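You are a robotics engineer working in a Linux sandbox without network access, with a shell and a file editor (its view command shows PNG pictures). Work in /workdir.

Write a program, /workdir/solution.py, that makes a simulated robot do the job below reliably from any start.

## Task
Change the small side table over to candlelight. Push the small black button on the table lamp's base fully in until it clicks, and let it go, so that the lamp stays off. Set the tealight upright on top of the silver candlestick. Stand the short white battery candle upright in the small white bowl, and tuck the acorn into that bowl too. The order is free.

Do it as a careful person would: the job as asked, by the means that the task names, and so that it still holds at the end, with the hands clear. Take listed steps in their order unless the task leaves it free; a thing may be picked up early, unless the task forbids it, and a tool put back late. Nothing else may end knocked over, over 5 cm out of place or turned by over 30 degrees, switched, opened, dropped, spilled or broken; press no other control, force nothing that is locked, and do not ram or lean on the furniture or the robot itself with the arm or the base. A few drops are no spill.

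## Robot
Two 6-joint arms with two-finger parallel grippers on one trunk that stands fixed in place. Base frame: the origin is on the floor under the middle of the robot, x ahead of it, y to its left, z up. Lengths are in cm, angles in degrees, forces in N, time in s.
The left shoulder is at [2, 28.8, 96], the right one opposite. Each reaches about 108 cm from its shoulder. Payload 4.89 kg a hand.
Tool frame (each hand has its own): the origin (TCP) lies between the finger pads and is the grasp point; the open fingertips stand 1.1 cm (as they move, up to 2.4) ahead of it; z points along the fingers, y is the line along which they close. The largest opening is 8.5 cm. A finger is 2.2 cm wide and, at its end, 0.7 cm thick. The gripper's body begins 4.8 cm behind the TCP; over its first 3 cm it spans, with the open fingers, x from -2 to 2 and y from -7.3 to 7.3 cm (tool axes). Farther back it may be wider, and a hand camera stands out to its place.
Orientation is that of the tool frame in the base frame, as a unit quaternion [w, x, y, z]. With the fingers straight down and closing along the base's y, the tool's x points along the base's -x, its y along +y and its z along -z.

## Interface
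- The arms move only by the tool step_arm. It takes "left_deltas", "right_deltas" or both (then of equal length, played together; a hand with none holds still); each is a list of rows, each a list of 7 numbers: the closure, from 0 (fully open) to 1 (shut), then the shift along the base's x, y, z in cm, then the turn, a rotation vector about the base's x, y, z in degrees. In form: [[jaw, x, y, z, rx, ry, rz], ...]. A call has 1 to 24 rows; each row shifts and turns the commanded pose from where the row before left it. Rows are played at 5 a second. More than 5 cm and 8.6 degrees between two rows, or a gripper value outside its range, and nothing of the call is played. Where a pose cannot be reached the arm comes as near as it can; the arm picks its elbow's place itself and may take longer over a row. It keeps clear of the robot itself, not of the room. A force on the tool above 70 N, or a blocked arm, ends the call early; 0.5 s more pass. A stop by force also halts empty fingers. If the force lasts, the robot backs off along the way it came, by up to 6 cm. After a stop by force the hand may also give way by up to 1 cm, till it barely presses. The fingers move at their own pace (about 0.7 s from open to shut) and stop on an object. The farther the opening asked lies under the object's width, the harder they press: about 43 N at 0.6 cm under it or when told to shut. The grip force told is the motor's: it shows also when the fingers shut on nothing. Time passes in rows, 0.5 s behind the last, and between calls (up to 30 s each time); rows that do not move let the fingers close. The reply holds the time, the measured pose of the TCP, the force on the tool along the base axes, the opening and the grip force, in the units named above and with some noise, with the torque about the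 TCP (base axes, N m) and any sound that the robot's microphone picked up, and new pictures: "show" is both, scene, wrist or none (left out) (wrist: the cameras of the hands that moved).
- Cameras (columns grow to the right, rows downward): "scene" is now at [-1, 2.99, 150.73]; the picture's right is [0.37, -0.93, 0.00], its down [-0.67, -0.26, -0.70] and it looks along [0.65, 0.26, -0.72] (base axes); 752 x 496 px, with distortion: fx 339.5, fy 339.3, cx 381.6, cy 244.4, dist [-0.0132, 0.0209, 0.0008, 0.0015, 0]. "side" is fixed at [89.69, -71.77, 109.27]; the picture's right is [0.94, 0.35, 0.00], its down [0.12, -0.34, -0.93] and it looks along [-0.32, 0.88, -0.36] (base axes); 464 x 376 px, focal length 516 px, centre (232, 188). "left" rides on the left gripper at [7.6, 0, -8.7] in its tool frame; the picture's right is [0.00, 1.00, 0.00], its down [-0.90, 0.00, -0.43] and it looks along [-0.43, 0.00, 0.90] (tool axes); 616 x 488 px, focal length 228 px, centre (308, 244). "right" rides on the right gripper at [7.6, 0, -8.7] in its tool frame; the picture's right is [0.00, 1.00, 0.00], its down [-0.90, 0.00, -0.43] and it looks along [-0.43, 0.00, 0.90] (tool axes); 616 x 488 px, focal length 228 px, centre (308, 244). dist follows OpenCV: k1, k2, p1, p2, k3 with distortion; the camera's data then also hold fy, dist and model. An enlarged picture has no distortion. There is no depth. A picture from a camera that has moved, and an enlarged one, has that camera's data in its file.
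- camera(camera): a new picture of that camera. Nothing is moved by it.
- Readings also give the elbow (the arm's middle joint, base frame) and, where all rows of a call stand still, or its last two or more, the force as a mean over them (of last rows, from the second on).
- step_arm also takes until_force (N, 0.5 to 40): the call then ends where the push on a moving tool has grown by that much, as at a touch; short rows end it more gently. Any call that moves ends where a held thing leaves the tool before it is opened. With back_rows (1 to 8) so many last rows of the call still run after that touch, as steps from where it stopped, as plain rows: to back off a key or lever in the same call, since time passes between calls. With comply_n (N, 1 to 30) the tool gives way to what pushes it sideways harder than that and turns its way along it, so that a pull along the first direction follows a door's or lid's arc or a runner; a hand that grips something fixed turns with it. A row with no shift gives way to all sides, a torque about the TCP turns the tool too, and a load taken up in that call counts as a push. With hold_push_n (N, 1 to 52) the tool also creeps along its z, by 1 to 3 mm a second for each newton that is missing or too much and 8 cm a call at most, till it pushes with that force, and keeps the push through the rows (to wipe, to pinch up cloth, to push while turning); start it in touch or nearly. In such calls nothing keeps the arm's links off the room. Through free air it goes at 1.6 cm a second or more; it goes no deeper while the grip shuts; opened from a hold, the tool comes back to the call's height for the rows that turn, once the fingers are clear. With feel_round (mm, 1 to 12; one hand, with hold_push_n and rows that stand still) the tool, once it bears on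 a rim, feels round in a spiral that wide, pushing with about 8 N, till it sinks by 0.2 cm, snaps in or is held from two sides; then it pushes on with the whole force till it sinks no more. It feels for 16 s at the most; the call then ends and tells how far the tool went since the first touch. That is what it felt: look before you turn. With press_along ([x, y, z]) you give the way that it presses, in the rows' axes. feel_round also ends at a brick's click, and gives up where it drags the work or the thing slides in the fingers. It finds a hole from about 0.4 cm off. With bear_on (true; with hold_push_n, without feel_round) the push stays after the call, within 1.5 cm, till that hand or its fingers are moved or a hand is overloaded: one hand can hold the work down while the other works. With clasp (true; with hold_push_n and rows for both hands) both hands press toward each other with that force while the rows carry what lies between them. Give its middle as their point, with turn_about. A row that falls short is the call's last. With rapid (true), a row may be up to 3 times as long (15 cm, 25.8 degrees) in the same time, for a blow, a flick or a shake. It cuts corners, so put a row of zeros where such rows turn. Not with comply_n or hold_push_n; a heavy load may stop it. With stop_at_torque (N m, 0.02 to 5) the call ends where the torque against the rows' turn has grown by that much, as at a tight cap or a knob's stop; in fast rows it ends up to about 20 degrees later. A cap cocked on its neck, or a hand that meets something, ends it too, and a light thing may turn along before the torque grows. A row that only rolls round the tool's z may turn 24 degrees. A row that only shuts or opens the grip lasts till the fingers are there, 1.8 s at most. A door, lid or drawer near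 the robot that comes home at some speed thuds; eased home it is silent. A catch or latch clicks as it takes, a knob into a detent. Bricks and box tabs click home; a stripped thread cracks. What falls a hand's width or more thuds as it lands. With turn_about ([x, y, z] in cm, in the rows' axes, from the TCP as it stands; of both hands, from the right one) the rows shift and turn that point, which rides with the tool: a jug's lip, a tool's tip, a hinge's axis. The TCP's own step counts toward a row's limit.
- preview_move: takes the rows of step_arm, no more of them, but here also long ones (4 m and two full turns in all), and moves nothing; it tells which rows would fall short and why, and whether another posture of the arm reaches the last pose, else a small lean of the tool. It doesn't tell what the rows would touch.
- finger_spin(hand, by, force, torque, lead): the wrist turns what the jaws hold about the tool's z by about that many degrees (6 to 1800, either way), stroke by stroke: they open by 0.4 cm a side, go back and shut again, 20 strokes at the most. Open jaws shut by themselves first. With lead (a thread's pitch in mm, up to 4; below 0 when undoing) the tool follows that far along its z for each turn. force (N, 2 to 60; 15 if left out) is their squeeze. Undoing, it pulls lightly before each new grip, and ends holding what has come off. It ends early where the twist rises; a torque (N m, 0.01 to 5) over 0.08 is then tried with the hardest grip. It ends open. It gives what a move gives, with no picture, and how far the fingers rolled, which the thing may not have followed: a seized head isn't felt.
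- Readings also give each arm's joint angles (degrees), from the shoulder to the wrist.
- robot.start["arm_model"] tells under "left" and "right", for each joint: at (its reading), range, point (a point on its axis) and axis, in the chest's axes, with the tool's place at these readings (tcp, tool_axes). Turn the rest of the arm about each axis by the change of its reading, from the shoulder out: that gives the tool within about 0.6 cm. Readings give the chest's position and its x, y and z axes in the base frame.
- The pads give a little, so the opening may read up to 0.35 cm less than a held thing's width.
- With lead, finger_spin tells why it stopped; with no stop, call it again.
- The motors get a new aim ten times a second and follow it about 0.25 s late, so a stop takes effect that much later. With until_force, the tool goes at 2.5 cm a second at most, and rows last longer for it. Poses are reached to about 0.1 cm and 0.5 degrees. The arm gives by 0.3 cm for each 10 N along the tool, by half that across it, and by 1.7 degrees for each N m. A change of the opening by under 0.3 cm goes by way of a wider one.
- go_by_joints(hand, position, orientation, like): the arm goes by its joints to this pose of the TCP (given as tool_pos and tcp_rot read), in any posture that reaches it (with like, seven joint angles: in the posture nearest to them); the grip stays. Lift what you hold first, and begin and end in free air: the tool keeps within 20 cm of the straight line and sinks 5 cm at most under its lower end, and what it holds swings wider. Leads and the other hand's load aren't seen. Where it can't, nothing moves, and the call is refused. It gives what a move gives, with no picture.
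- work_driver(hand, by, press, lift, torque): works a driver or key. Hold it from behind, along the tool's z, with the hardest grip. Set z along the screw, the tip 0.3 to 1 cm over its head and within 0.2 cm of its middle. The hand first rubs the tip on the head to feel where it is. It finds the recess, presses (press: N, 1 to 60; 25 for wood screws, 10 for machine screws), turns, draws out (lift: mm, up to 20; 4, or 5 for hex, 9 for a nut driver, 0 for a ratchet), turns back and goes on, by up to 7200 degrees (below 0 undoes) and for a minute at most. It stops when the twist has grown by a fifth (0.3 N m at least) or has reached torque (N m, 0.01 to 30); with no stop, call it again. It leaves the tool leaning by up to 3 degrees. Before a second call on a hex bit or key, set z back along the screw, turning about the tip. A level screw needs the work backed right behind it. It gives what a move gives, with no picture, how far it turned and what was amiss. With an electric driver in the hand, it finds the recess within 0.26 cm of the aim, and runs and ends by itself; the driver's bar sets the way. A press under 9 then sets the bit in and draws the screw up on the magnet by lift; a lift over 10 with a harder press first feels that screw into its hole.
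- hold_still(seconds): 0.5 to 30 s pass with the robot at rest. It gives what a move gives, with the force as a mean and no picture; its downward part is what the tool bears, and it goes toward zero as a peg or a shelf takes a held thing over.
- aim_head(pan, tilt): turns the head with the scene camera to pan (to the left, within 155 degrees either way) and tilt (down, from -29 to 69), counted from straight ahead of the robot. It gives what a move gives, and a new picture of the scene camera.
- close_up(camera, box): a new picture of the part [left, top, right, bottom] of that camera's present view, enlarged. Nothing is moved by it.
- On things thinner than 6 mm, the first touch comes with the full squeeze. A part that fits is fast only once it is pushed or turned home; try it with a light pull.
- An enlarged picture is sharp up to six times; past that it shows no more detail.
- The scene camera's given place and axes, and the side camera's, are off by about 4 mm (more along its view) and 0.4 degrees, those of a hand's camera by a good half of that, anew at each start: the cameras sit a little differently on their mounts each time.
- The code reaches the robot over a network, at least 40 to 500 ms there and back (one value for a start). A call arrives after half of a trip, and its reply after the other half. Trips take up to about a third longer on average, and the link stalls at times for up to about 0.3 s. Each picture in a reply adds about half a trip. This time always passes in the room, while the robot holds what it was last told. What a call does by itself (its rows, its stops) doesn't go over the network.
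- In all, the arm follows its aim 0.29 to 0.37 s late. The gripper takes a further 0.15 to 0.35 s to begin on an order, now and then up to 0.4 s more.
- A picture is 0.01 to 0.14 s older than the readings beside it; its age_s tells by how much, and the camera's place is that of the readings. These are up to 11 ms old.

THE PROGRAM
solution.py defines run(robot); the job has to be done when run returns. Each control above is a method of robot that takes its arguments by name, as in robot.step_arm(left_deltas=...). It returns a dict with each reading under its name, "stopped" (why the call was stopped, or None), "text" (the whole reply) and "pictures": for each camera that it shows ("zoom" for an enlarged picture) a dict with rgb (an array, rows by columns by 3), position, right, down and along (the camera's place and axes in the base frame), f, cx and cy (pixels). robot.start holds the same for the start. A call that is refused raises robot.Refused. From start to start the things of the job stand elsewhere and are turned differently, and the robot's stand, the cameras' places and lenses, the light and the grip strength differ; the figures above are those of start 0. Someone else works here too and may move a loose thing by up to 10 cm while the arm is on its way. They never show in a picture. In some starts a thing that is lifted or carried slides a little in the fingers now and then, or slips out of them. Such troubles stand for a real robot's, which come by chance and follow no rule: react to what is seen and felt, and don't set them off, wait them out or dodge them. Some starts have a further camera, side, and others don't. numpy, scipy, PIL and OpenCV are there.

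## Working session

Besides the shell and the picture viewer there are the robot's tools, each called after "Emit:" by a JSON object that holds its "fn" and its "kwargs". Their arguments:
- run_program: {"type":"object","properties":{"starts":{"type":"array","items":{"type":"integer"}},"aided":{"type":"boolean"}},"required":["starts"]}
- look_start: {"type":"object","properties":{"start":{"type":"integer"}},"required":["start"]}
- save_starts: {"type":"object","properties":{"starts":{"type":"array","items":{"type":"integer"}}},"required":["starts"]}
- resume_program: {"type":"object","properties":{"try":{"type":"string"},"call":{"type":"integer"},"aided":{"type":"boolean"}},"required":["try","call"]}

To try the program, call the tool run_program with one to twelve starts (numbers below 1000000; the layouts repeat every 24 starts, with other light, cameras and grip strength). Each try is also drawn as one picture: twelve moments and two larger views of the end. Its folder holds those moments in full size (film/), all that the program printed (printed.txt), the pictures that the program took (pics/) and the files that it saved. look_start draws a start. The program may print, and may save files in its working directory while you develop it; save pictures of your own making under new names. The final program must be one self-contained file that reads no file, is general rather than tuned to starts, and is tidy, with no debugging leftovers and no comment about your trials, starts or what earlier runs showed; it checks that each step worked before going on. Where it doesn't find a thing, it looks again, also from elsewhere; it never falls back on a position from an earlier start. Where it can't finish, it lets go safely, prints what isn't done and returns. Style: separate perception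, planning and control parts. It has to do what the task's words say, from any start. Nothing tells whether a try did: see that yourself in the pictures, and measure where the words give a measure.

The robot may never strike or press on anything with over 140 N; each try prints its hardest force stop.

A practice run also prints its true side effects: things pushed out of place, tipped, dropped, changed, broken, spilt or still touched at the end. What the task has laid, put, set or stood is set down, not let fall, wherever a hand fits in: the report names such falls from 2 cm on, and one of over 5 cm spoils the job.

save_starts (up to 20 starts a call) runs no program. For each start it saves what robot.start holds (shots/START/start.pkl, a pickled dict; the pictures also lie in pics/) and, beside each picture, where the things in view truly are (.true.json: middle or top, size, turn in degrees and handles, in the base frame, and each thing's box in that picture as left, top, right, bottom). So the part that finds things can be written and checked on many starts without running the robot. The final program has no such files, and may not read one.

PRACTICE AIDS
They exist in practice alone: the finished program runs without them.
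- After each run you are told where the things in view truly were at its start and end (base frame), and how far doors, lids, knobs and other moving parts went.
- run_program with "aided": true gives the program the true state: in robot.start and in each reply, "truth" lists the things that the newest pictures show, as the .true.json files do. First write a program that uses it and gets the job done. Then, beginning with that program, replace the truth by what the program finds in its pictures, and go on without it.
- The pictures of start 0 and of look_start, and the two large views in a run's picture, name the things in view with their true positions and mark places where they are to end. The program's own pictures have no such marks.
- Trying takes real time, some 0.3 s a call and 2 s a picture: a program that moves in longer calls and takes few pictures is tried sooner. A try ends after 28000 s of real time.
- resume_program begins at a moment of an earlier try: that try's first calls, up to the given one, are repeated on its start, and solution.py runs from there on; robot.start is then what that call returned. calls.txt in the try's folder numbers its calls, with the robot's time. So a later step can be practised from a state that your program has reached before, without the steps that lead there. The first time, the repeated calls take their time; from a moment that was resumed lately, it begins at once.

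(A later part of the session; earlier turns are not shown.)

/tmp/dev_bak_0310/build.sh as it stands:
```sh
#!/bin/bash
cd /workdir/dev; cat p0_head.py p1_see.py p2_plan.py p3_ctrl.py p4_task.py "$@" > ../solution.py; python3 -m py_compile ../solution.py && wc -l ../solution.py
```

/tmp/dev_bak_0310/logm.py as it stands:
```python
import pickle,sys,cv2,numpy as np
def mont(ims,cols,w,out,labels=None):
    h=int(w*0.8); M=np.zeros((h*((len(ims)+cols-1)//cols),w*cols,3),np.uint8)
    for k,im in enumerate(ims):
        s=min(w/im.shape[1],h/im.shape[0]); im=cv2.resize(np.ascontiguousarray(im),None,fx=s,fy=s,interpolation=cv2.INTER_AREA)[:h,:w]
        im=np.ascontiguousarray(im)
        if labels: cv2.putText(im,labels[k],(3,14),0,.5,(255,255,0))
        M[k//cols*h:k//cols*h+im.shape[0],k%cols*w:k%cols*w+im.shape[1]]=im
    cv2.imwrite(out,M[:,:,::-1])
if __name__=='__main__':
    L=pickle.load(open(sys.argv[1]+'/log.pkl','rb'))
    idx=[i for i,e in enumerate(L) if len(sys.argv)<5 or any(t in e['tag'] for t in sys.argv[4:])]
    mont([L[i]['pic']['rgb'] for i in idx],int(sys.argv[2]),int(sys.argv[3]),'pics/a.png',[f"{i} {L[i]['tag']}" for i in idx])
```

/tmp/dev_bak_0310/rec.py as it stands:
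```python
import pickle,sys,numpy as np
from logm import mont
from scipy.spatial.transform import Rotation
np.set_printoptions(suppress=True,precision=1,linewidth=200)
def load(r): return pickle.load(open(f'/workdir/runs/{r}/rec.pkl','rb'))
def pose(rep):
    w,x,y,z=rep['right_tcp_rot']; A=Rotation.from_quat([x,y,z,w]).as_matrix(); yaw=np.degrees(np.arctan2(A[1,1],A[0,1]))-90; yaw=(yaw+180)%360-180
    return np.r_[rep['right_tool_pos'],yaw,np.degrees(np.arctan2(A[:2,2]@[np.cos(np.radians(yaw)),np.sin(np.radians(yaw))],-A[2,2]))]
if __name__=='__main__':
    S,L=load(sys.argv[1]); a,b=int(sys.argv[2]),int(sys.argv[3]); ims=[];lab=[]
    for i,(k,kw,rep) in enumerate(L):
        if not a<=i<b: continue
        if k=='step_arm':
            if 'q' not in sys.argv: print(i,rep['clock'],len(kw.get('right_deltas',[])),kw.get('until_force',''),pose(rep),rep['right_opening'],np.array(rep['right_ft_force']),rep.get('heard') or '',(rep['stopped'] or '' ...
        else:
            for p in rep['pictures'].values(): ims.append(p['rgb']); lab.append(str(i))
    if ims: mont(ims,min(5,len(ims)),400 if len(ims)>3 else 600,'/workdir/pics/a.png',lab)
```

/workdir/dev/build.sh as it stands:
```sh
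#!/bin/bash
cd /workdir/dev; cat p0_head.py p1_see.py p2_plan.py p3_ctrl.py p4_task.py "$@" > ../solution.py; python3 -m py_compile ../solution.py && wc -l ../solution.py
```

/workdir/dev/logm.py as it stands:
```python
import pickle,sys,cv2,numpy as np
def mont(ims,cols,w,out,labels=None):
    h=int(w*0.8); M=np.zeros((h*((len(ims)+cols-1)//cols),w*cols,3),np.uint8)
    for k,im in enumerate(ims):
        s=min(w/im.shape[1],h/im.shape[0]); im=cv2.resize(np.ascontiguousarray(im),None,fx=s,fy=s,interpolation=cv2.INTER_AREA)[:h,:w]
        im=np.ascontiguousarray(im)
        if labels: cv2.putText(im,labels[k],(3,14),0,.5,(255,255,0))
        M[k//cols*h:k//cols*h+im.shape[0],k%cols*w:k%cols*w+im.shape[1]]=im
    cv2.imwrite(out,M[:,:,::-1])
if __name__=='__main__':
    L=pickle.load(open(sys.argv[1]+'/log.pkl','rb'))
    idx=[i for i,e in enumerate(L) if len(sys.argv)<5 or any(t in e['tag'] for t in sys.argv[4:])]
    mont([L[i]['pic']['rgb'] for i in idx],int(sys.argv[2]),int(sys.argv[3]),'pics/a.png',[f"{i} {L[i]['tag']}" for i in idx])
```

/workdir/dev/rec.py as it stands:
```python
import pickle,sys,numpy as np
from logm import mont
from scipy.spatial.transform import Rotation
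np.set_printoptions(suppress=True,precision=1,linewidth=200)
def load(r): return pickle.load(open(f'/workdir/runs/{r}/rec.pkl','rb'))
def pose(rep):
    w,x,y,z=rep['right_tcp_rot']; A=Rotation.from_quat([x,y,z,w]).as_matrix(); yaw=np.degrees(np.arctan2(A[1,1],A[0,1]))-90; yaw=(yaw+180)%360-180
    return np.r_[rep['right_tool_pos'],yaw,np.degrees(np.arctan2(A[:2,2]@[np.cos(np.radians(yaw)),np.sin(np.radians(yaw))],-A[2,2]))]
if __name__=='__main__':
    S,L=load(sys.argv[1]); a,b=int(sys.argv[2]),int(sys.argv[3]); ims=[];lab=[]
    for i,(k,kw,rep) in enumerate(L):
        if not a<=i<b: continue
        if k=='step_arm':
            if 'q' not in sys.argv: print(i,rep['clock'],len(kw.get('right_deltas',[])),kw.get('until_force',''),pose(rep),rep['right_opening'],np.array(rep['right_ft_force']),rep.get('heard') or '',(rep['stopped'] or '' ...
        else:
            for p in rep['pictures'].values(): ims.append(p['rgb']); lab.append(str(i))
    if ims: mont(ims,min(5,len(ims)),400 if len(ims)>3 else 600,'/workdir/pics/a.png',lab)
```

```bash
cd /workdir; python3 - <<'E'
import sys; sys.path.insert(0,'dev')
from rec import *
S,L=load('025_start7'); print(L[62][2]['text'][:900])
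E
echo; grep -v " lower" runs/025_start11/trace.txt | cut -c1-170 | sed -n 20,200p | awk 'NR<75'
```

```text
clock: 166.8
left_tool_pos: [30.0, 27.98, 92.0]
left_tcp_rot: [0.0, 0.0, 1.0, 0.0]
left_ft_force: [0.0, -0.3, 0.5]
left_ft_torque: [-0.01, 0.02, -0.01]
left_opening: 8.54
left_grasp_force: 0.1
left_joint angles: [1.5, -29.8, 0.0, 144.9, 115.2, 90.0, 1.5]
left_elbow: [-15.1, 41.87, 132.82]
right_tool_pos: [78.24, 1.75, 66.29]
right_tcp_rot: [-0.137, 0.408, 0.9, 0.063]
right_ft_force: [0.2, -1.7, 14.1]
right_ft_torque: [0.0, 0.05, 0.02]
right_opening: 0.0
right_grasp_force: 15.5
right_joint angles: [17.5, 72.1, 0.0, 45.9, 111.0, 74.2, 65.3]
right_elbow: [44.7, -29.22, 109.03]
right joints allow a turn about the tool's z of: [110.0, -240.0]
chest position: [-0.04, -0.02, 96.0]
chest axes: [[1.0, 0.0, 0.0004], [0.0, 1.0, 0.0], [-0.0004, 0.0, 1.0]]
head pan, tilt: [5.0, 49.9]
stops so far: 1, the hardest at 70 N
stopped in row 3 (right hand): the force on the tool passed its limit at 70 N (th

55-55 pick_up [] -> (array([ 74.59,   5.45,  63.92, 149.95,  28.  ]), 8.5, False) cpu 2.7
58-58 check [['candle']] -> False cpu 0.4
60-60 check [['candle']] -> False cpu 0.1
55-62 pick ['candle'] -> False cpu 3.3
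64-64 check [[]] -> False cpu 0.0
62-68 put [False] -> None cpu 0.4
68-68 pick_up [] -> (array([ 74.56,   5.41,  63.92, 150.31,  28.  ]), 8.5, False) cpu 3.0
71-71 check [['candle']] -> False cpu 0.4
73-73 check [['candle']] -> False cpu 0.1
68-75 pick ['candle'] -> False cpu 3.6
77-77 check [[]] -> False cpu 0.0
75-81 put [False] -> None cpu 0.3
81-81 pick_up [] -> (array([ 74.51,   5.5 ,  63.94, 149.68,  28.  ]), 8.5, False) cpu 2.8
84-84 check [['candle']] -> True cpu 0.4
84-84 pick_up [] -> (array([ 74.  ,   5.52,  63.94, 148.49,  28.  ]), 8.5, False) cpu 2.3
87-87 check [['candle']] -> False cpu 0.4
89-89 check [['candle']] -> False cpu 0.1
81-90 pick ['candle'] -> False cpu 6.2
92-92 check [[]] -> False cpu 0.0
90-96 put [False] -> None cpu 0.3
96-96 pick_up [] -> (array([ 76.  ,   2.5 ,  63.95, 150.36,  20.  ]), 8.5, False) cpu 2.7
99-99 check [['candle']] -> False cpu 0.4
101-101 check [['candle']] -> True cpu 0.1
102-102 pick_up [] -> (array([ 75.01,   3.36,  63.95, 150.27,  20.  ]), 8.5, False) cpu 2.7
105-105 check [['candle']] -> True cpu 0.4
105-105 pick_up [] -> (array([ 74.28,   3.77,  63.95, 150.13,  20.  ]), 8.5, False) cpu 2.4
108-108 check [['candle']] -> True cpu 0.3
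108-108 pick_up [] -> (array([ 76.39,   2.55,  63.95, 150.15,  20.  ]), 8.5, False) cpu 3.5
111-111 check [['candle']] -> False cpu 0.6
113-113 check [['candle']] -> False cpu 0.1
96-114 pick ['candle'] -> False cpu 13.7
116-116 check [[]] -> False cpu 0.1
114-120 put [False] -> None cpu 0.4
120-120 pick_up [] -> (array([71.1 , -6.43, 63.66, 90.  , 45.  ]), 5.8, True) cpu 0.7
123-123 check [['tealight']] -> False cpu 0.1
125-125 check [['tealight']] -> False cpu 0.1
120-126 pick ['tealight'] -> True cpu 1.0
126-131 put [True] -> Trouble('dropped') cpu 0.3
131-132 let_go [] -> None cpu 0.0
141-141 map_table  -> [] cpu 5.2
132-141 survey [] -> None cpu 7.0
141-141 pick_up [] -> (array([ 66.82,   6.46,  63.66, -20.  , -45.  ]), 5.8, False) cpu 0.5
144-144 check [['tealight']] -> False cpu 0.1
146-146 pick_up [] -> (array([ 66.82,   6.46,  63.66, -20.  , -45.  ]), 5.8, False) cpu 0.6
149-149 check [['tealight']] -> False cpu 0.2
151-151 pick_up [] -> (array([ 66.82,   6.46,  63.66, -20.  , -45.  ]), 5.8, False) cpu 0.7
154-154 check [['tealight']] -> False cpu 0.2
156-156 pick_up [] -> (array([ 66.82,   6.46,  63.66, -20.  , -45.  ]), 5.8, False) cpu 0.7
159-159 check [['tealight']] -> False cpu 0.2
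161-161 pick_up [] -> (array([ 66.82,   6.46,  63.66, -20.  , -45.  ]), 5.8, False) cpu 0.6
164-164 check [['tealight']] -> False cpu 0.2
141-166 pick ['tealight'] -> Trouble('the hand did not get round the tealight') cpu 4.4
166-166 let_go [] -> None cpu 0.0
176-176 map_table  -> [] cpu 3.7
166-176 survey [] -> None cpu 5.9
176-176 pick_up [] -> OutOfReach('there is no way to grip the tealight') cpu 1.0
176-176 pick ['tealight'] -> OutOfReach('there is no way to grip the tealight') cpu 1.0
185-185 map_table  -> [] cpu 3.2
176-185 survey [] -> None cpu 5.3
185-185 pick_up [] -> (array([ 74.2 ,   3.45,  63.86, 179.06, -45.  ]), 8.5, True) cpu 1.7
190-190 check [['candle']] -> False cpu 0.0
192-192 check [['candle']] -> False cpu 0.1
185-195 pick ['candle'] -> True cpu 5.3
198-198 check [['bowl']] -> False cpu 0.0
195-204 put [True] -> None cpu 1.0
205-205 check [['bowl', 'candle']] -> False cpu 0.1
204-205 check_placed ['candle'] -> None cpu 0.2
205-205 pick_up [] -> (array([ 85.24,  11.  ,  63.59, -82.5 , -52.  ]), 4.5, True) cpu 1.0
209-209 check [['acorn']] -> False cpu 0.1
211-211 pick_up [] -> (array([ 85.24,  11.  ,  63.59, -82.5 , -52.  ]), 4.5, True) cpu 0.6
214-214 check [['acorn']] -> False cpu 0.2
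216-216 pick_up [] -> (array([ 85.24,  11.  ,  63.59, -82.5 , -52.  ]), 4.5, True) cpu 0.9
219-219 check [['acorn']] -> False cpu 0.1
221-221 pick_up [] -> (array([ 85.24,  11.  ,  63.59, -82.5 , -52.  ]), 4.5, True) cpu 0.6
```

```bash
cd /workdir; python3 dev/rec.py 025_start11 141 150 | cut -c1-200;  python3 dev/rec.py 025_start11 205 215 | cut -c1-200; python3 - <<'E'
import sys; sys.path.insert(0,'dev')
from rec import *
S,L=load('025_start11'); ims=[];lab=[]
for i,(k,kw,rep) in enumerate(L):
    if k in('camera','close_up') and (i in (57,59,83,100,104,107,143,208) or 176<=i<185): ims.append(list(rep['pictures'].values())[0]['rgb']); lab.append(str(i))
mont(ims,4,480,'pics/a.png',lab)
E
head -c 1500 runs/025_start11/printed.txt; ls runs/025_start11/film
```

```text
141 323.3 7  [ 66.9   6.5  70.7 -20.1 -45. ] 8.52 [ 0.2 -0.5  0.2]  
142 325.2 4  [ 66.9   6.5  70.7 -20.1 -45. ] 5.87 [ 0.5  0.7 -0.5]  
144 329.0 8 5 [ 66.9   6.4  64.8 -20.2 -44.8] 5.87 [ 0.3 -0.2 -0.2]  stopped in row 8 (right hand): the force on the tool changed by as much as was asked; the 
145 330.1 2  [ 66.9   6.4  70.7 -20.1 -44.9] 5.87 [-0.2  0.  -0.9]  
146 331.9 1  [ 66.8   6.4  70.7 -20.1 -45. ] 5.87 [0.3 0.4 0.1]  
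147 333.5 4  [ 66.8   6.4  70.7 -20.1 -45. ] 5.87 [-0.2  0.1  0.3]  
149 337.3 8 5 [ 66.7   6.5  64.8 -19.7 -44.9] 5.87 [-0.2  0.2  2. ]  stopped in row 8 (right hand): the force on the tool changed by as much as was asked; the 
205 469.1 24  [ 73.9  -0.1  72.1 -29.7 -18.2] 7.4 [ 0.3 -0.3  0. ]  
206 471.9 10  [ 85.3  11.   70.6 -82.3 -51.9] 7.4 [-0.1  0.5  0.4]  
207 474.1 4  [ 85.3  11.   70.6 -82.2 -52. ] 4.47 [-0.2  0.3  0.5]  
209 477.3 8 5 [ 85.3  11.   66.1 -82.7 -51.9] 4.47 [-1.  -0.4  0.8]  stopped in row 7 (right hand): the force on the tool changed by as much as was asked; the 
210 478.5 2  [ 85.3  11.   70.5 -82.8 -51.8] 4.47 [0.1 0.1 0.3]  
211 480.1 1  [ 85.3  11.   70.5 -82.3 -52.4] 4.47 [ 0.3 -0.7 -0.5]  
212 481.7 4  [ 85.3  11.   70.6 -82.4 -52.3] 4.47 [ 0.4 -0.2 -0.4]  
214 485.0 7 5 [ 85.1  11.   65.9 -82.2 -52.4] 4.47 [-1.8  0.3  1.3]  stopped in row 6 (right hand): the force on the tool changed by as much as was asked; the 
survey {'candle': ([78.9, -4.9, 65.9], 0), 'tealight': ([71.6, -4.3, 61.8], 0), 'acorn': ([77.0, 3.1, 62.5], 0)} [('teali', [71.7, -4.4, 61.8], 0), ('short', [79.0, -5.0, 65.9], 0), ('acorn', [77.0, 3.0, 62.5], 0)]
DROP candle 8 26 from [74.2 -0.4 64.3]
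Trouble with the candle: dropped
survey {'tealight': ([71.1, -5.6, 61.8], 0), 'acorn': ([85.1, 12.0, 62.0], 101), 'candle': ([69.9, 13.2, 63.9], 90)} [('teali', [71.2, -5.7, 61.8], 0), ('short', [70.0, 13.2, 64.0], 90), ('acorn', [85.2, 11.9, 61.9], 97)]
DROP tealight 15 20 from [67.7  6.5 76.9]
Trouble with the tealight: dropped
survey {'acorn': ([85.1, 12.0, 62.0], 101), 'candle': ([75.0, 3.4, 63.9], 90), 'tealight': ([66.1, 6.7, 61.8], 180)} [('teali', [66.1, 6.6, 61.8], 180), ('short', [75.1, 3.3, 64.0], 90), ('acorn', [85.2, 11.9, 61.9], 97)]
Trouble with the tealight: the hand did not get round the tealight
survey {'acorn': ([85.1, 12.0, 62.0], 101), 'candle': ([75.1, 3.1, 63.9], 90), 'tealight': ([66.1, 6.7, 61.8], 180)} [('teali', [66.1, 6.6, 61.8], 180), ('short', [75.2, 3.0, 64.0], 90), ('acorn', [85.2, 11.9, 61.9], 97)]
Trouble with the tealight: there is no way to grip the tealight
survey {'acorn': ([85.1, 12.0, 62.0], 101), 'candle': ([75.2, 3.1, 63.9], 90), 'tealight': ([66.1, 6.7, 61.8], 180)} [('teali', [66.1, 6.6, 61.8], 180), ('short', [75.2, 3.0, 64.0], 90), ('acorn', [85.2, 11.9, 61.9], 97)]
Trouble with the acorn: the hand did not get round the acorn
survey {'acorn': ([85.1, 12.0, 62.0], 101), 'tealight': 00_0s.png
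01_55s.png
02_79s.png
03_155s.png
04_196s.png
05_278s.png
06_349s.png
07_498s.png
08_618s.png
09_858s.png
10_1049s.png
11_1104s.png
```

View /workdir/pics/a.png

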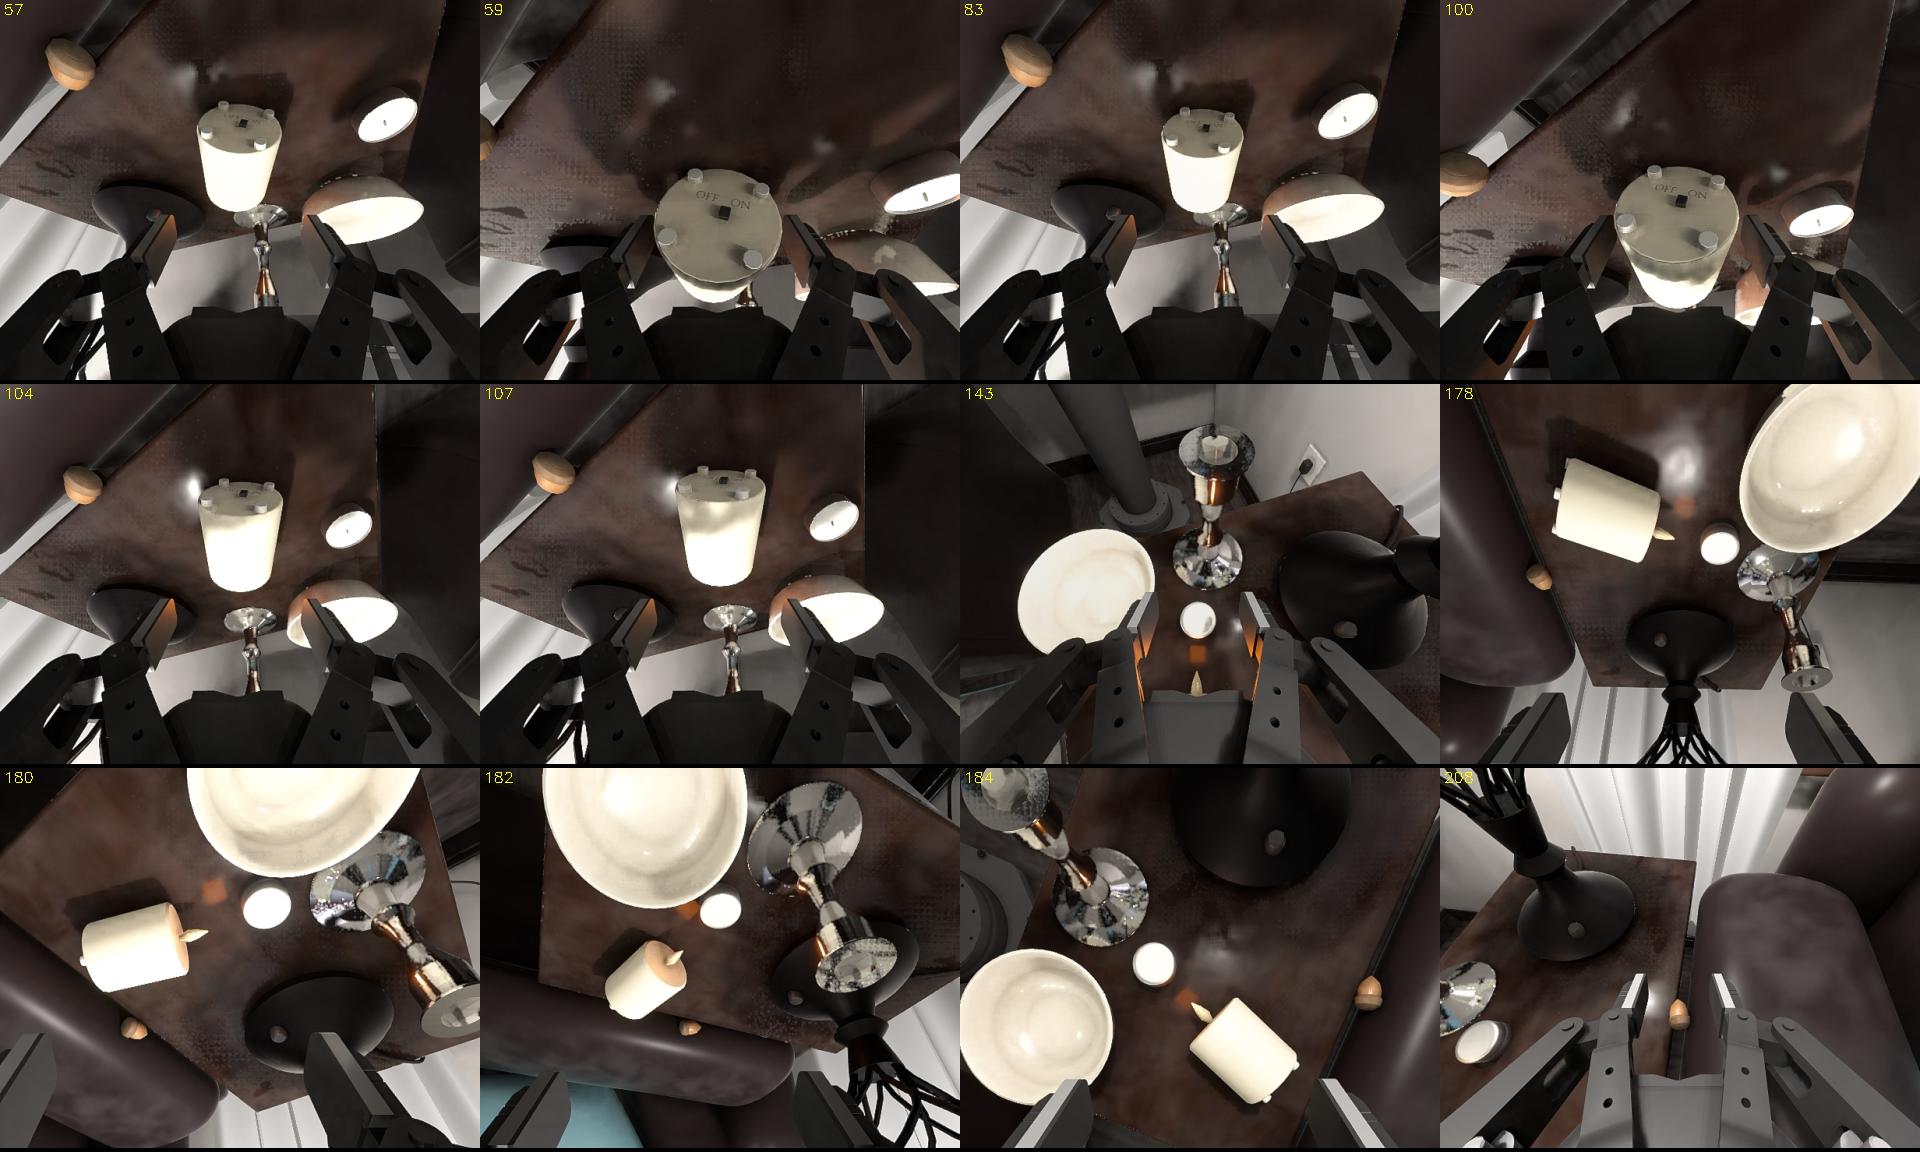

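```bash
cd /workdir; grep -il "not in the fingers\|slip\|left the" runs/00*/printed.txt runs/01[0-3]*/printed.txt runs/0{09,10,11}*/calls.txt 2>/dev/null; cat runs/009_start10/printed.txt | tail -20 | cut -c1-200; cd dev; ./build.sh tail_dev.py
```

```text
runs/004_start0/printed.txt
   slide [-0.01 -0.02 -0.3 ] 0
1559 ../solution.py
```

Emit:
{"fn": "run_program", "kwargs": {"starts": [54,55,56,57,58,59,60,61,62,63,64,65]}}

```text
start 54: the program ran to its end; ended at 182 s after 86 calls; force stops 0; side effects: none; picture: runs/026_start54/film.png
truly, at the start (base frame, cm): table lamp switch middle [71.9, 19.4, 64.3], slid to -0.0 (shut 0.0, open 0.3); tealight middle [70.5, -6.0, 61.8], turned 0.0 degrees; candlestick middle [59.0, 10.5, 68.0], turned 0.0 degrees; short battery candle middle [78.6, -4.0, 65.9], turned 16.0 degrees; acorn bowl top [60.0, -2.0, 61.4], turned 0.0 degrees; acorn middle [69.4, -0.9, 62.5], turned 104.0 degrees; small bowl middle [60.0, -2.0, 63.5], turned 0.0 degrees; table lamp middle [69.1, 24.0, 94.3], turned 0.0 degrees
truly, at the end (base frame, cm): table lamp switch middle [71.9, 19.4, 64.3], slid to -0.0 (shut 0.0, open 0.3); tealight middle [59.1, 10.5, 75.8], turned -40.0 degrees; candlestick middle [59.0, 10.5, 68.0], turned 0.0 degrees; short battery candle middle [59.5, -1.8, 66.3], turned 17.0 degrees; acorn bowl top [60.0, -2.0, 61.4], turned 0.0 degrees; acorn middle [62.2, -4.7, 63.9], turned 69.0 degrees; small bowl middle [60.0, -2.0, 63.5], turned 0.0 degrees; table lamp middle [69.1, 24.0, 94.3], turned 0.0 degrees
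truly, parts that move: table lamp switch slides from 0 (shut) to 3 (open) mm: -0 at the start, -0 to 2.8 on the way, -0 at the end
The job is done.

start 55: the program ran to its end; ended at 195 s after 86 calls; force stops 0; side effects: none; picture: runs/026_start55/film.png
truly, at the start (base frame, cm): table lamp switch middle [76.9, 19.4, 64.3], slid to -0.0 (shut 0.0, open 0.3); tealight middle [75.6, -4.0, 61.8], turned 72.0 degrees; candlestick middle [64.0, 10.5, 68.0], turned 0.0 degrees; short battery candle middle [84.0, -5.0, 65.9], turned 0.0 degrees; acorn bowl top [65.0, -2.0, 61.4], turned 0.0 degrees; acorn middle [82.0, 3.0, 62.5], turned 0.0 degrees; small bowl middle [65.0, -2.0, 63.5], turned 0.0 degrees; table lamp middle [74.1, 24.0, 94.3], turned 0.0 degrees
truly, at the end (base frame, cm): table lamp switch middle [76.9, 19.4, 64.3], slid to -0.0 (shut 0.0, open 0.3); tealight middle [64.3, 10.5, 75.8], turned 12.0 degrees; candlestick middle [64.0, 10.5, 68.0], turned 0.0 degrees; short battery candle middle [64.5, -1.8, 66.3], turned 7.0 degrees; acorn bowl top [65.1, -2.1, 61.4], turned 1.0 degrees; acorn middle [67.7, -4.3, 63.9], turned 16.0 degrees; small bowl middle [65.1, -2.1, 63.5], turned 1.0 degrees; table lamp middle [74.1, 24.0, 94.3], turned 0.0 degrees
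truly, parts that move: table lamp switch slides from 0 (shut) to 3 (open) mm: -0 at the start, -0 to 2.8 on the way, -0 at the end
The job is done.

start 56: the program ran to its end; ended at 215 s after 100 calls; force stops 0; side effects: none; picture: runs/026_start56/film.png
truly, at the start (base frame, cm): table lamp switch middle [71.9, 19.4, 64.3], slid to -0.0 (shut 0.0, open 0.3); tealight middle [70.5, -6.0, 61.8], turned 0.0 degrees; candlestick middle [59.0, 10.5, 68.0], turned 0.0 degrees; short battery candle middle [79.1, -3.7, 65.9], turned 114.0 degrees; acorn bowl top [60.0, -2.0, 61.4], turned 0.0 degrees; acorn middle [77.0, 3.0, 62.5], turned 0.0 degrees; small bowl middle [60.0, -2.0, 63.5], turned 0.0 degrees; table lamp middle [69.1, 24.0, 94.3], turned 0.0 degrees
truly, at the end (base frame, cm): table lamp switch middle [71.9, 19.4, 64.3], slid to -0.0 (shut 0.0, open 0.3); tealight middle [59.2, 10.4, 75.8], turned -1.0 degrees; candlestick middle [59.0, 10.5, 68.0], turned 0.0 degrees; short battery candle middle [59.4, -1.6, 66.3], turned 114.0 degrees; acorn bowl top [60.0, -2.0, 61.4], turned 0.0 degrees; acorn middle [62.4, -4.2, 63.8], turned 3.0 degrees; small bowl middle [60.0, -2.0, 63.5], turned 0.0 degrees; table lamp middle [69.1, 24.0, 94.3], turned 0.0 degrees
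truly, parts that move: table lamp switch slides from 0 (shut) to 3 (open) mm: -0 at the start, -0 to 2.8 on the way, -0 at the end
Trouble with the tealight: the tealight is not to be seen where it was
The job is done.

start 57: the program ran to its end; ended at 207 s after 81 calls; force stops 0; side effects: none; picture: runs/026_start57/film.png
truly, at the start (base frame, cm): table lamp switch middle [71.9, 19.4, 64.3], slid to -0.0 (shut 0.0, open 0.3); tealight middle [70.5, -6.0, 61.8], turned 0.0 degrees; candlestick middle [59.0, 10.5, 68.0], turned 0.0 degrees; short battery candle middle [79.0, -5.0, 65.9], turned 0.0 degrees; acorn bowl top [60.0, -2.0, 61.4], turned 0.0 degrees; acorn middle [70.2, -1.1, 62.5], turned 77.0 degrees; small bowl middle [60.0, -2.0, 63.5], turned 0.0 degrees; table lamp middle [69.1, 24.0, 94.3], turned 0.0 degrees
truly, at the end (base frame, cm): table lamp switch middle [71.9, 19.4, 64.3], slid to -0.0 (shut 0.0, open 0.3); tealight middle [58.8, 10.5, 75.8], turned -50.0 degrees; candlestick middle [59.0, 10.5, 68.0], turned 0.0 degrees; short battery candle middle [59.4, -2.0, 66.3], turned -2.0 degrees; acorn bowl top [60.1, -2.2, 61.4], turned -2.0 degrees; acorn middle [63.0, -3.8, 63.8], turned 85.0 degrees; small bowl middle [60.1, -2.2, 63.5], turned -2.0 degrees; table lamp middle [69.1, 24.0, 94.3], turned 0.0 degrees
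truly, parts that move: table lamp switch slides from 0 (shut) to 3 (open) mm: -0 at the start, -0 to 2.8 on the way, -0 at the end
The job is done.

start 58: the program ran to its end; ended at 175 s after 85 calls; force stops 0; side effects: none; picture: runs/026_start58/film.png
truly, at the start (base frame, cm): table lamp switch middle [71.9, 19.4, 64.3], slid to -0.0 (shut 0.0, open 0.3); tealight middle [72.2, -3.5, 61.8], turned -14.0 degrees; candlestick middle [59.0, 10.5, 68.0], turned 0.0 degrees; short battery candle middle [79.0, -5.0, 65.9], turned 0.0 degrees; acorn bowl top [60.0, -2.0, 61.4], turned 0.0 degrees; acorn middle [77.0, 3.0, 62.5], turned 0.0 degrees; small bowl middle [60.0, -2.0, 63.5], turned 0.0 degrees; table lamp middle [69.1, 24.0, 94.3], turned 0.0 degrees
truly, at the end (base frame, cm): table lamp switch middle [71.9, 19.4, 64.3], slid to -0.0 (shut 0.0, open 0.3); tealight middle [59.0, 10.4, 75.8], turned -64.0 degrees; candlestick middle [59.0, 10.5, 68.0], turned 0.0 degrees; short battery candle middle [59.4, -1.7, 66.3], turned 1.0 degrees; acorn bowl top [60.0, -2.0, 61.4], turned 0.0 degrees; acorn middle [62.6, -4.1, 63.9], turned 5.0 degrees; small bowl middle [60.0, -2.0, 63.5], turned 0.0 degrees; table lamp middle [69.1, 24.0, 94.3], turned 0.0 degrees
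truly, parts that move: table lamp switch slides from 0 (shut) to 3 (open) mm: -0 at the start, -0 to 2.8 on the way, -0 at the end
The job is done.

start 59: the program ran to its end; ended at 217 s after 81 calls; force stops 0; side effects: none; picture: runs/026_start59/film.png
truly, at the start (base frame, cm): table lamp switch middle [71.9, 19.4, 64.3], slid to -0.0 (shut 0.0, open 0.3); tealight middle [71.7, -4.4, 61.8], turned 99.0 degrees; candlestick middle [59.0, 10.5, 68.0], turned 0.0 degrees; short battery candle middle [79.0, -5.0, 65.9], turned 0.0 degrees; acorn bowl top [60.0, -2.0, 61.4], turned 0.0 degrees; acorn middle [77.0, 3.0, 62.5], turned 0.0 degrees; small bowl middle [60.0, -2.0, 63.5], turned 0.0 degrees; table lamp middle [69.1, 24.0, 94.3], turned 0.0 degrees
truly, at the end (base frame, cm): table lamp switch middle [71.9, 19.4, 64.3], slid to -0.0 (shut 0.0, open 0.3); tealight middle [58.6, 10.2, 75.8], turned 41.0 degrees; candlestick middle [59.0, 10.5, 68.0], turned 0.0 degrees; short battery candle middle [59.4, -1.6, 66.3], turned 3.0 degrees; acorn bowl top [60.0, -2.0, 61.4], turned 0.0 degrees; acorn middle [62.4, -4.2, 63.8], turned 2.0 degrees; small bowl middle [60.0, -2.0, 63.5], turned 0.0 degrees; table lamp middle [69.1, 24.0, 94.3], turned 0.0 degrees
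truly, parts that move: table lamp switch slides from 0 (shut) to 3 (open) mm: -0 at the start, -0 to 2.8 on the way, -0 at the end
The job is done.

start 60: the program ran to its end; ended at 180 s after 82 calls; force stops 0; side effects: none; picture: runs/026_start60/film.png
truly, at the start (base frame, cm): table lamp switch middle [71.9, 19.4, 64.3], slid to -0.0 (shut 0.0, open 0.3); tealight middle [70.5, -6.0, 61.8], turned 0.0 degrees; candlestick middle [59.0, 10.5, 68.0], turned 0.0 degrees; short battery candle middle [79.0, -5.0, 65.9], turned 0.0 degrees; acorn bowl top [60.0, -2.0, 61.4], turned 0.0 degrees; acorn middle [71.7, -0.4, 62.5], turned 26.0 degrees; small bowl middle [60.0, -2.0, 63.5], turned 0.0 degrees; table lamp middle [69.1, 24.0, 94.3], turned 0.0 degrees
truly, at the end (base frame, cm): table lamp switch middle [71.9, 19.4, 64.3], slid to -0.0 (shut 0.0, open 0.3); tealight middle [59.0, 10.4, 75.8], turned -45.0 degrees; candlestick middle [59.0, 10.5, 68.0], turned 0.0 degrees; short battery candle middle [59.4, -1.7, 66.3], turned 0.0 degrees; acorn bowl top [60.0, -2.0, 61.4], turned 0.0 degrees; acorn middle [62.2, -4.5, 63.8], turned 51.0 degrees; small bowl middle [60.0, -2.0, 63.5], turned 0.0 degrees; table lamp middle [69.1, 24.0, 94.3], turned 0.0 degrees
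truly, parts that move: table lamp switch slides from 0 (shut) to 3 (open) mm: -0 at the start, -0 to 2.8 on the way, -0 at the end
The job is done.

start 61: the program ran to its end; ended at 1199 s after 493 calls; force stops 0; side effects: acorn bowl was pushed out of place; picture: runs/026_start61/film.png
truly, at the start (base frame, cm): table lamp switch middle [71.9, 19.4, 64.3], slid to -0.0 (shut 0.0, open 0.3); tealight middle [70.0, -4.6, 61.8], turned 66.0 degrees; candlestick middle [59.0, 10.5, 68.0], turned 0.0 degrees; short battery candle middle [76.9, -6.3, 65.9], turned -2.0 degrees; acorn bowl top [60.0, -2.0, 61.4], turned 0.0 degrees; acorn middle [77.0, 3.0, 62.5], turned 0.0 degrees; small bowl middle [60.0, -2.0, 63.5], turned 0.0 degrees; table lamp middle [69.1, 24.0, 94.3], turned 0.0 degrees
truly, at the end (base frame, cm): table lamp switch middle [71.9, 19.4, 64.3], slid to -0.0 (shut 0.0, open 0.3); tealight middle [58.8, 10.5, 75.8], turned 63.0 degrees; candlestick middle [59.0, 10.5, 68.0], turned 0.0 degrees; short battery candle middle [67.8, -0.6, 65.9], turned -2.0 degrees; acorn bowl top [24.5, -13.3, 1.9], turned -25.0 degrees; acorn middle [77.0, 3.0, 62.5], turned 0.0 degrees; small bowl middle [25.4, -13.5, 3.8], turned -25.0 degrees; table lamp middle [69.1, 24.0, 94.3], turned 0.0 degrees
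truly, parts that move: table lamp switch slides from 0 (shut) to 3 (open) mm: -0 at the start, -0 to 2.8 on the way, -0 at the end
Trouble with the candle: the bowl is not to be seen where it was
Trouble with the candle: the bowl is not to be seen where it was
Trouble with the candle: the bowl is not to be seen where it was
Trouble with the candle: the bowl is not to be seen where it was
Trouble with the candle: the bowl is not to be seen where it was
Trouble with the candle: the bowl is not to be seen where it was
Trouble with the candle: the arm was stopped: stopped in row 19 (right hand): the held thing left the tool; the commanded pose is now the measured one
Trouble with the candle: the bowl is not to be seen where it was
Trouble with the candle: the bowl is not to be seen where it was
Trouble with the candle: the bowl is not to be seen where it was
Trouble with the candle: the bowl is not to be seen where it was
Trouble with the candle: the bowl is not to be seen where it was
Not done: the candle does not stand in the bowl; the acorn is not in the bowl

start 62: the program ran to its end; ended at 217 s after 87 calls; force stops 0; side effects: none; picture: runs/026_start62/film.png
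truly, at the start (base frame, cm): table lamp switch middle [76.9, 19.4, 64.3], slid to -0.0 (shut 0.0, open 0.3); tealight middle [76.0, -2.0, 61.8], turned -22.0 degrees; candlestick middle [64.0, 10.5, 68.0], turned 0.0 degrees; short battery candle middle [84.0, -5.0, 65.9], turned 0.0 degrees; acorn bowl top [65.0, -2.0, 61.4], turned 0.0 degrees; acorn middle [82.0, 3.0, 62.5], turned 0.0 degrees; small bowl middle [65.0, -2.0, 63.5], turned 0.0 degrees; table lamp middle [74.1, 24.0, 94.3], turned 0.0 degrees
truly, at the end (base frame, cm): table lamp switch middle [76.9, 19.4, 64.3], slid to -0.0 (shut 0.0, open 0.3); tealight middle [64.1, 10.6, 75.8], turned -91.0 degrees; candlestick middle [64.0, 10.5, 68.0], turned 0.0 degrees; short battery candle middle [64.5, -1.6, 66.3], turned 0.0 degrees; acorn bowl top [65.0, -2.0, 61.4], turned 0.0 degrees; acorn middle [67.5, -4.2, 63.8], turned 14.0 degrees; small bowl middle [65.0, -2.0, 63.5], turned 0.0 degrees; table lamp middle [74.1, 24.0, 94.3], turned 0.0 degrees
truly, parts that move: table lamp switch slides from 0 (shut) to 3 (open) mm: -0 at the start, -0 to 2.8 on the way, -0 at the end
The job is done.

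start 63: the program ran to its end; ended at 256 s after 99 calls; force stops 0; side effects: none; picture: runs/026_start63/film.png
truly, at the start (base frame, cm): table lamp switch middle [76.9, 19.4, 64.3], slid to -0.0 (shut 0.0, open 0.3); tealight middle [76.3, -4.4, 61.8], turned -134.0 degrees; candlestick middle [64.0, 10.5, 68.0], turned 0.0 degrees; short battery candle middle [84.0, -5.0, 65.9], turned 0.0 degrees; acorn bowl top [65.0, -2.0, 61.4], turned 0.0 degrees; acorn middle [82.0, 3.0, 62.5], turned 0.0 degrees; small bowl middle [65.0, -2.0, 63.5], turned 0.0 degrees; table lamp middle [74.1, 24.0, 94.3], turned 0.0 degrees
truly, at the end (base frame, cm): table lamp switch middle [76.9, 19.4, 64.3], slid to -0.0 (shut 0.0, open 0.3); tealight middle [64.0, 10.5, 75.8], turned -133.0 degrees; candlestick middle [64.0, 10.5, 68.0], turned 0.0 degrees; short battery candle middle [64.2, -1.7, 66.3], turned -1.0 degrees; acorn middle [67.7, -3.6, 63.8], turned 22.0 degrees; small bowl middle [64.9, -1.9, 63.5], turned 0.0 degrees; table lamp middle [74.1, 24.0, 94.3], turned 0.0 degrees
truly, parts that move: table lamp switch slides from 0 (shut) to 3 (open) mm: -0 at the start, -0 to 2.8 on the way, -0 at the end
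Trouble with the tealight: the tealight is not to be seen where it was
The job is done.

start 64: the program ran to its end; ended at 193 s after 84 calls; force stops 0; side effects: none; picture: runs/026_start64/film.png
truly, at the start (base frame, cm): table lamp switch middle [76.9, 19.4, 64.3], slid to -0.0 (shut 0.0, open 0.3); tealight middle [75.6, -3.7, 61.8], turned 9.0 degrees; candlestick middle [64.0, 10.5, 68.0], turned 0.0 degrees; short battery candle middle [84.0, -5.0, 65.9], turned 0.0 degrees; acorn bowl top [65.0, -2.0, 61.4], turned 0.0 degrees; acorn middle [82.0, 3.0, 62.5], turned 0.0 degrees; small bowl middle [65.0, -2.0, 63.5], turned 0.0 degrees; table lamp middle [74.1, 24.0, 94.3], turned 0.0 degrees
truly, at the end (base frame, cm): table lamp switch middle [76.9, 19.4, 64.3], slid to -0.0 (shut 0.0, open 0.3); tealight middle [64.0, 10.5, 75.8], turned -64.0 degrees; candlestick middle [64.0, 10.5, 68.0], turned 0.0 degrees; short battery candle middle [64.5, -1.7, 66.3], turned 2.0 degrees; acorn bowl top [65.1, -2.0, 61.4], turned 1.0 degrees; acorn middle [67.7, -4.1, 63.9], turned 9.0 degrees; small bowl middle [65.1, -2.0, 63.5], turned 1.0 degrees; table lamp middle [74.1, 24.0, 94.3], turned 0.0 degrees
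truly, parts that move: table lamp switch slides from 0 (shut) to 3 (open) mm: -0 at the start, -0 to 2.8 on the way, -0 at the end
The job is done.

start 65: the program ran to its end; ended at 185 s after 88 calls; force stops 0; side effects: none; picture: runs/026_start65/film.png
truly, at the start (base frame, cm): table lamp switch middle [76.9, 19.4, 64.3], slid to -0.0 (shut 0.0, open 0.3); tealight middle [75.5, -6.0, 61.8], turned 0.0 degrees; candlestick middle [64.0, 10.5, 68.0], turned 0.0 degrees; short battery candle middle [84.0, -5.0, 65.9], turned 0.0 degrees; acorn bowl top [65.0, -2.0, 61.4], turned 0.0 degrees; acorn middle [79.8, 0.6, 62.5], turned 88.0 degrees; small bowl middle [65.0, -2.0, 63.5], turned 0.0 degrees; table lamp middle [74.1, 24.0, 94.3], turned 0.0 degrees
truly, at the end (base frame, cm): table lamp switch middle [76.9, 19.4, 64.3], slid to -0.0 (shut 0.0, open 0.3); tealight middle [63.9, 10.5, 75.8], turned -40.0 degrees; candlestick middle [64.0, 10.5, 68.0], turned 0.0 degrees; short battery candle middle [64.6, -1.5, 66.3], turned -8.0 degrees; acorn bowl top [65.0, -2.0, 61.4], turned 0.0 degrees; acorn middle [67.1, -4.6, 63.7], turned 88.0 degrees; small bowl middle [65.0, -2.0, 63.5], turned 0.0 degrees; table lamp middle [74.1, 24.0, 94.3], turned 0.0 degrees
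truly, parts that move: table lamp switch slides from 0 (shut) to 3 (open) mm: -0 at the start, -0 to 2.8 on the way, -0 at the end
The job is done.
```

```bash
cd /workdir; head -30 runs/026_start61/trace.txt | cut -c1-170; python3 dev/rec.py 026_start61 10 42 | cut -c1-200
```

```text
1-3 find_table [] -> None cpu 6.4
11-11 map_table  -> [] cpu 4.3
3-11 survey [] -> None cpu 6.4
11-11 pick_up [] -> (array([76.92, -6.19, 66.96, 70.  , 20.  ]), 8.5, True) cpu 1.4
14-14 check [['candle']] -> False cpu 0.1
16-16 check [['candle']] -> False cpu 0.1
11-19 pick ['candle'] -> True cpu 1.8
22-22 check [['bowl']] -> True cpu 0.2
24-24 check [['bowl']] -> Trouble('the bowl is not to be seen where it was') cpu 0.1
19-24 put [True] -> Trouble('the bowl is not to be seen where it was') cpu 1.2
27-27 check [[]] -> False cpu 0.1
29-29 check [[]] -> False cpu 0.1
29-32 lower [] -> True cpu 0.0
24-34 put [] -> None cpu 1.0
24-34 let_go [] -> None cpu 1.0
43-43 map_table  -> ['bowl'] cpu 4.1
51-51 map_table  -> ['bowl'] cpu 1.5
34-51 survey [] -> None cpu 9.6
51-51 pick_up [] -> (array([62.41,  1.09, 66.99, 40.  , 20.  ]), 8.5, True) cpu 1.1
54-54 check [['candle']] -> False cpu 0.1
56-56 check [['candle']] -> False cpu 0.1
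51-57 pick ['candle'] -> True cpu 1.4
59-59 check [['bowl']] -> Trouble('the bowl is not to be seen where it was') cpu 0.2
57-59 put [True] -> Trouble('the bowl is not to be seen where it was') cpu 0.7
62-62 check [[]] -> False cpu 0.1
62-66 lower [] -> True cpu 0.0
59-68 put [] -> None cpu 0.7
59-68 let_go [] -> None cpu 0.7
77-77 map_table  -> ['bowl'] cpu 3.1
85-85 map_table  -> ['bowl'] cpu 1.4
11 40.0 22  [76.9 -6.  74.  70.  19.9] 8.55 [-0.3 -0.7  0.8]  
12 42.0 4  [76.9 -6.  73.9 69.9 19.9] 8.55 [-0.1  0.7  0.4]  
14 46.9 7 5 [76.9 -6.2 66.9 69.9 20.1] 8.55 [ 1.2 -0.8  0.6]  
16 49.0 1  [76.9 -6.2 66.9 69.9 20.1] 8.55 [-0.4  0.4  0.4]  
17 50.4 1  [77.  -6.3 67.  70.4 20. ] 8.55 [-0.5 -0.8 -0.2]  
18 52.7 4  [77.  -6.2 67.  70.4 20. ] 6.0 [-0.2 -1.   0.8]  
19 59.1 24  [64.9  0.5 74.  69.9 20.1] 6.0 [1.1 1.1 0.1]  
20 61.8 6  [59.7 -1.6 73.9 70.1 19.9] 6.0 [3.4 0.2 4.8]  
22 66.3 11  [51.1 -5.2 73.3 70.  19.7] 6.0 [ 0.7  0.  -1.2] thud 
24 73.4 24  [66.9  3.1 69.2 78.9 20.1] 5.93 [-3.2 -3.2 18.1]  
25 75.1 3  [68.5  4.2 68.9 79.9 20.2] 5.93 [-3.7 -3.  14.2]  
27 79.2 10  [62.3  1.4 70.1 80.1 19.8] 5.93 [ 0.1 -0.1 -1.1]  
29 81.3 1  [62.4  1.3 70.2 80.1 19.8] 5.93 [-0.4 -0.4 -0.1]  
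30 83.0 2 4 [62.4  1.3 70.5 80.2 20.5] 5.93 [ 0.7 -0.2 -1.8]  
31 86.1 13 2.5 [62.4  1.3 68.9 79.9 20. ] 5.93 [0.4 0.1 0.3]  stopped in row 11 (right hand): the force on the tool changed by as much as was asked; the
32 88.4 4  [62.4  1.3 68.9 79.9 20. ] 7.29 [ 0.3  0.4 -0.1]  
33 91.0 7  [62.4  1.3 75.9 79.7 20. ] 7.29 [ 0.6 -0.4  0.2]  
34 93.0 4  [62.7 -5.1 84.1 77.9 30.1] 7.29 [0.1 0.1 0.4]  
35 95.5 4  [62.7 -5.2 84.1 77.9 30.1] 8.5 [-0.2  1.1 -0.6]  
37 98.8 7  [61.7 -0.8 81.6 37.4 17. ] 8.5 [-0.4  0.1  0.8]  
39 101.6 5  [54.7  3.5 84.2  8.  30. ] 8.5 [-0.3  0.1 -0.6]  
41 107.5 20  [ 66.1  -3.6  79.4 -82.5 -21.8] 8.5 [0.3 0.3 1.2]  
```

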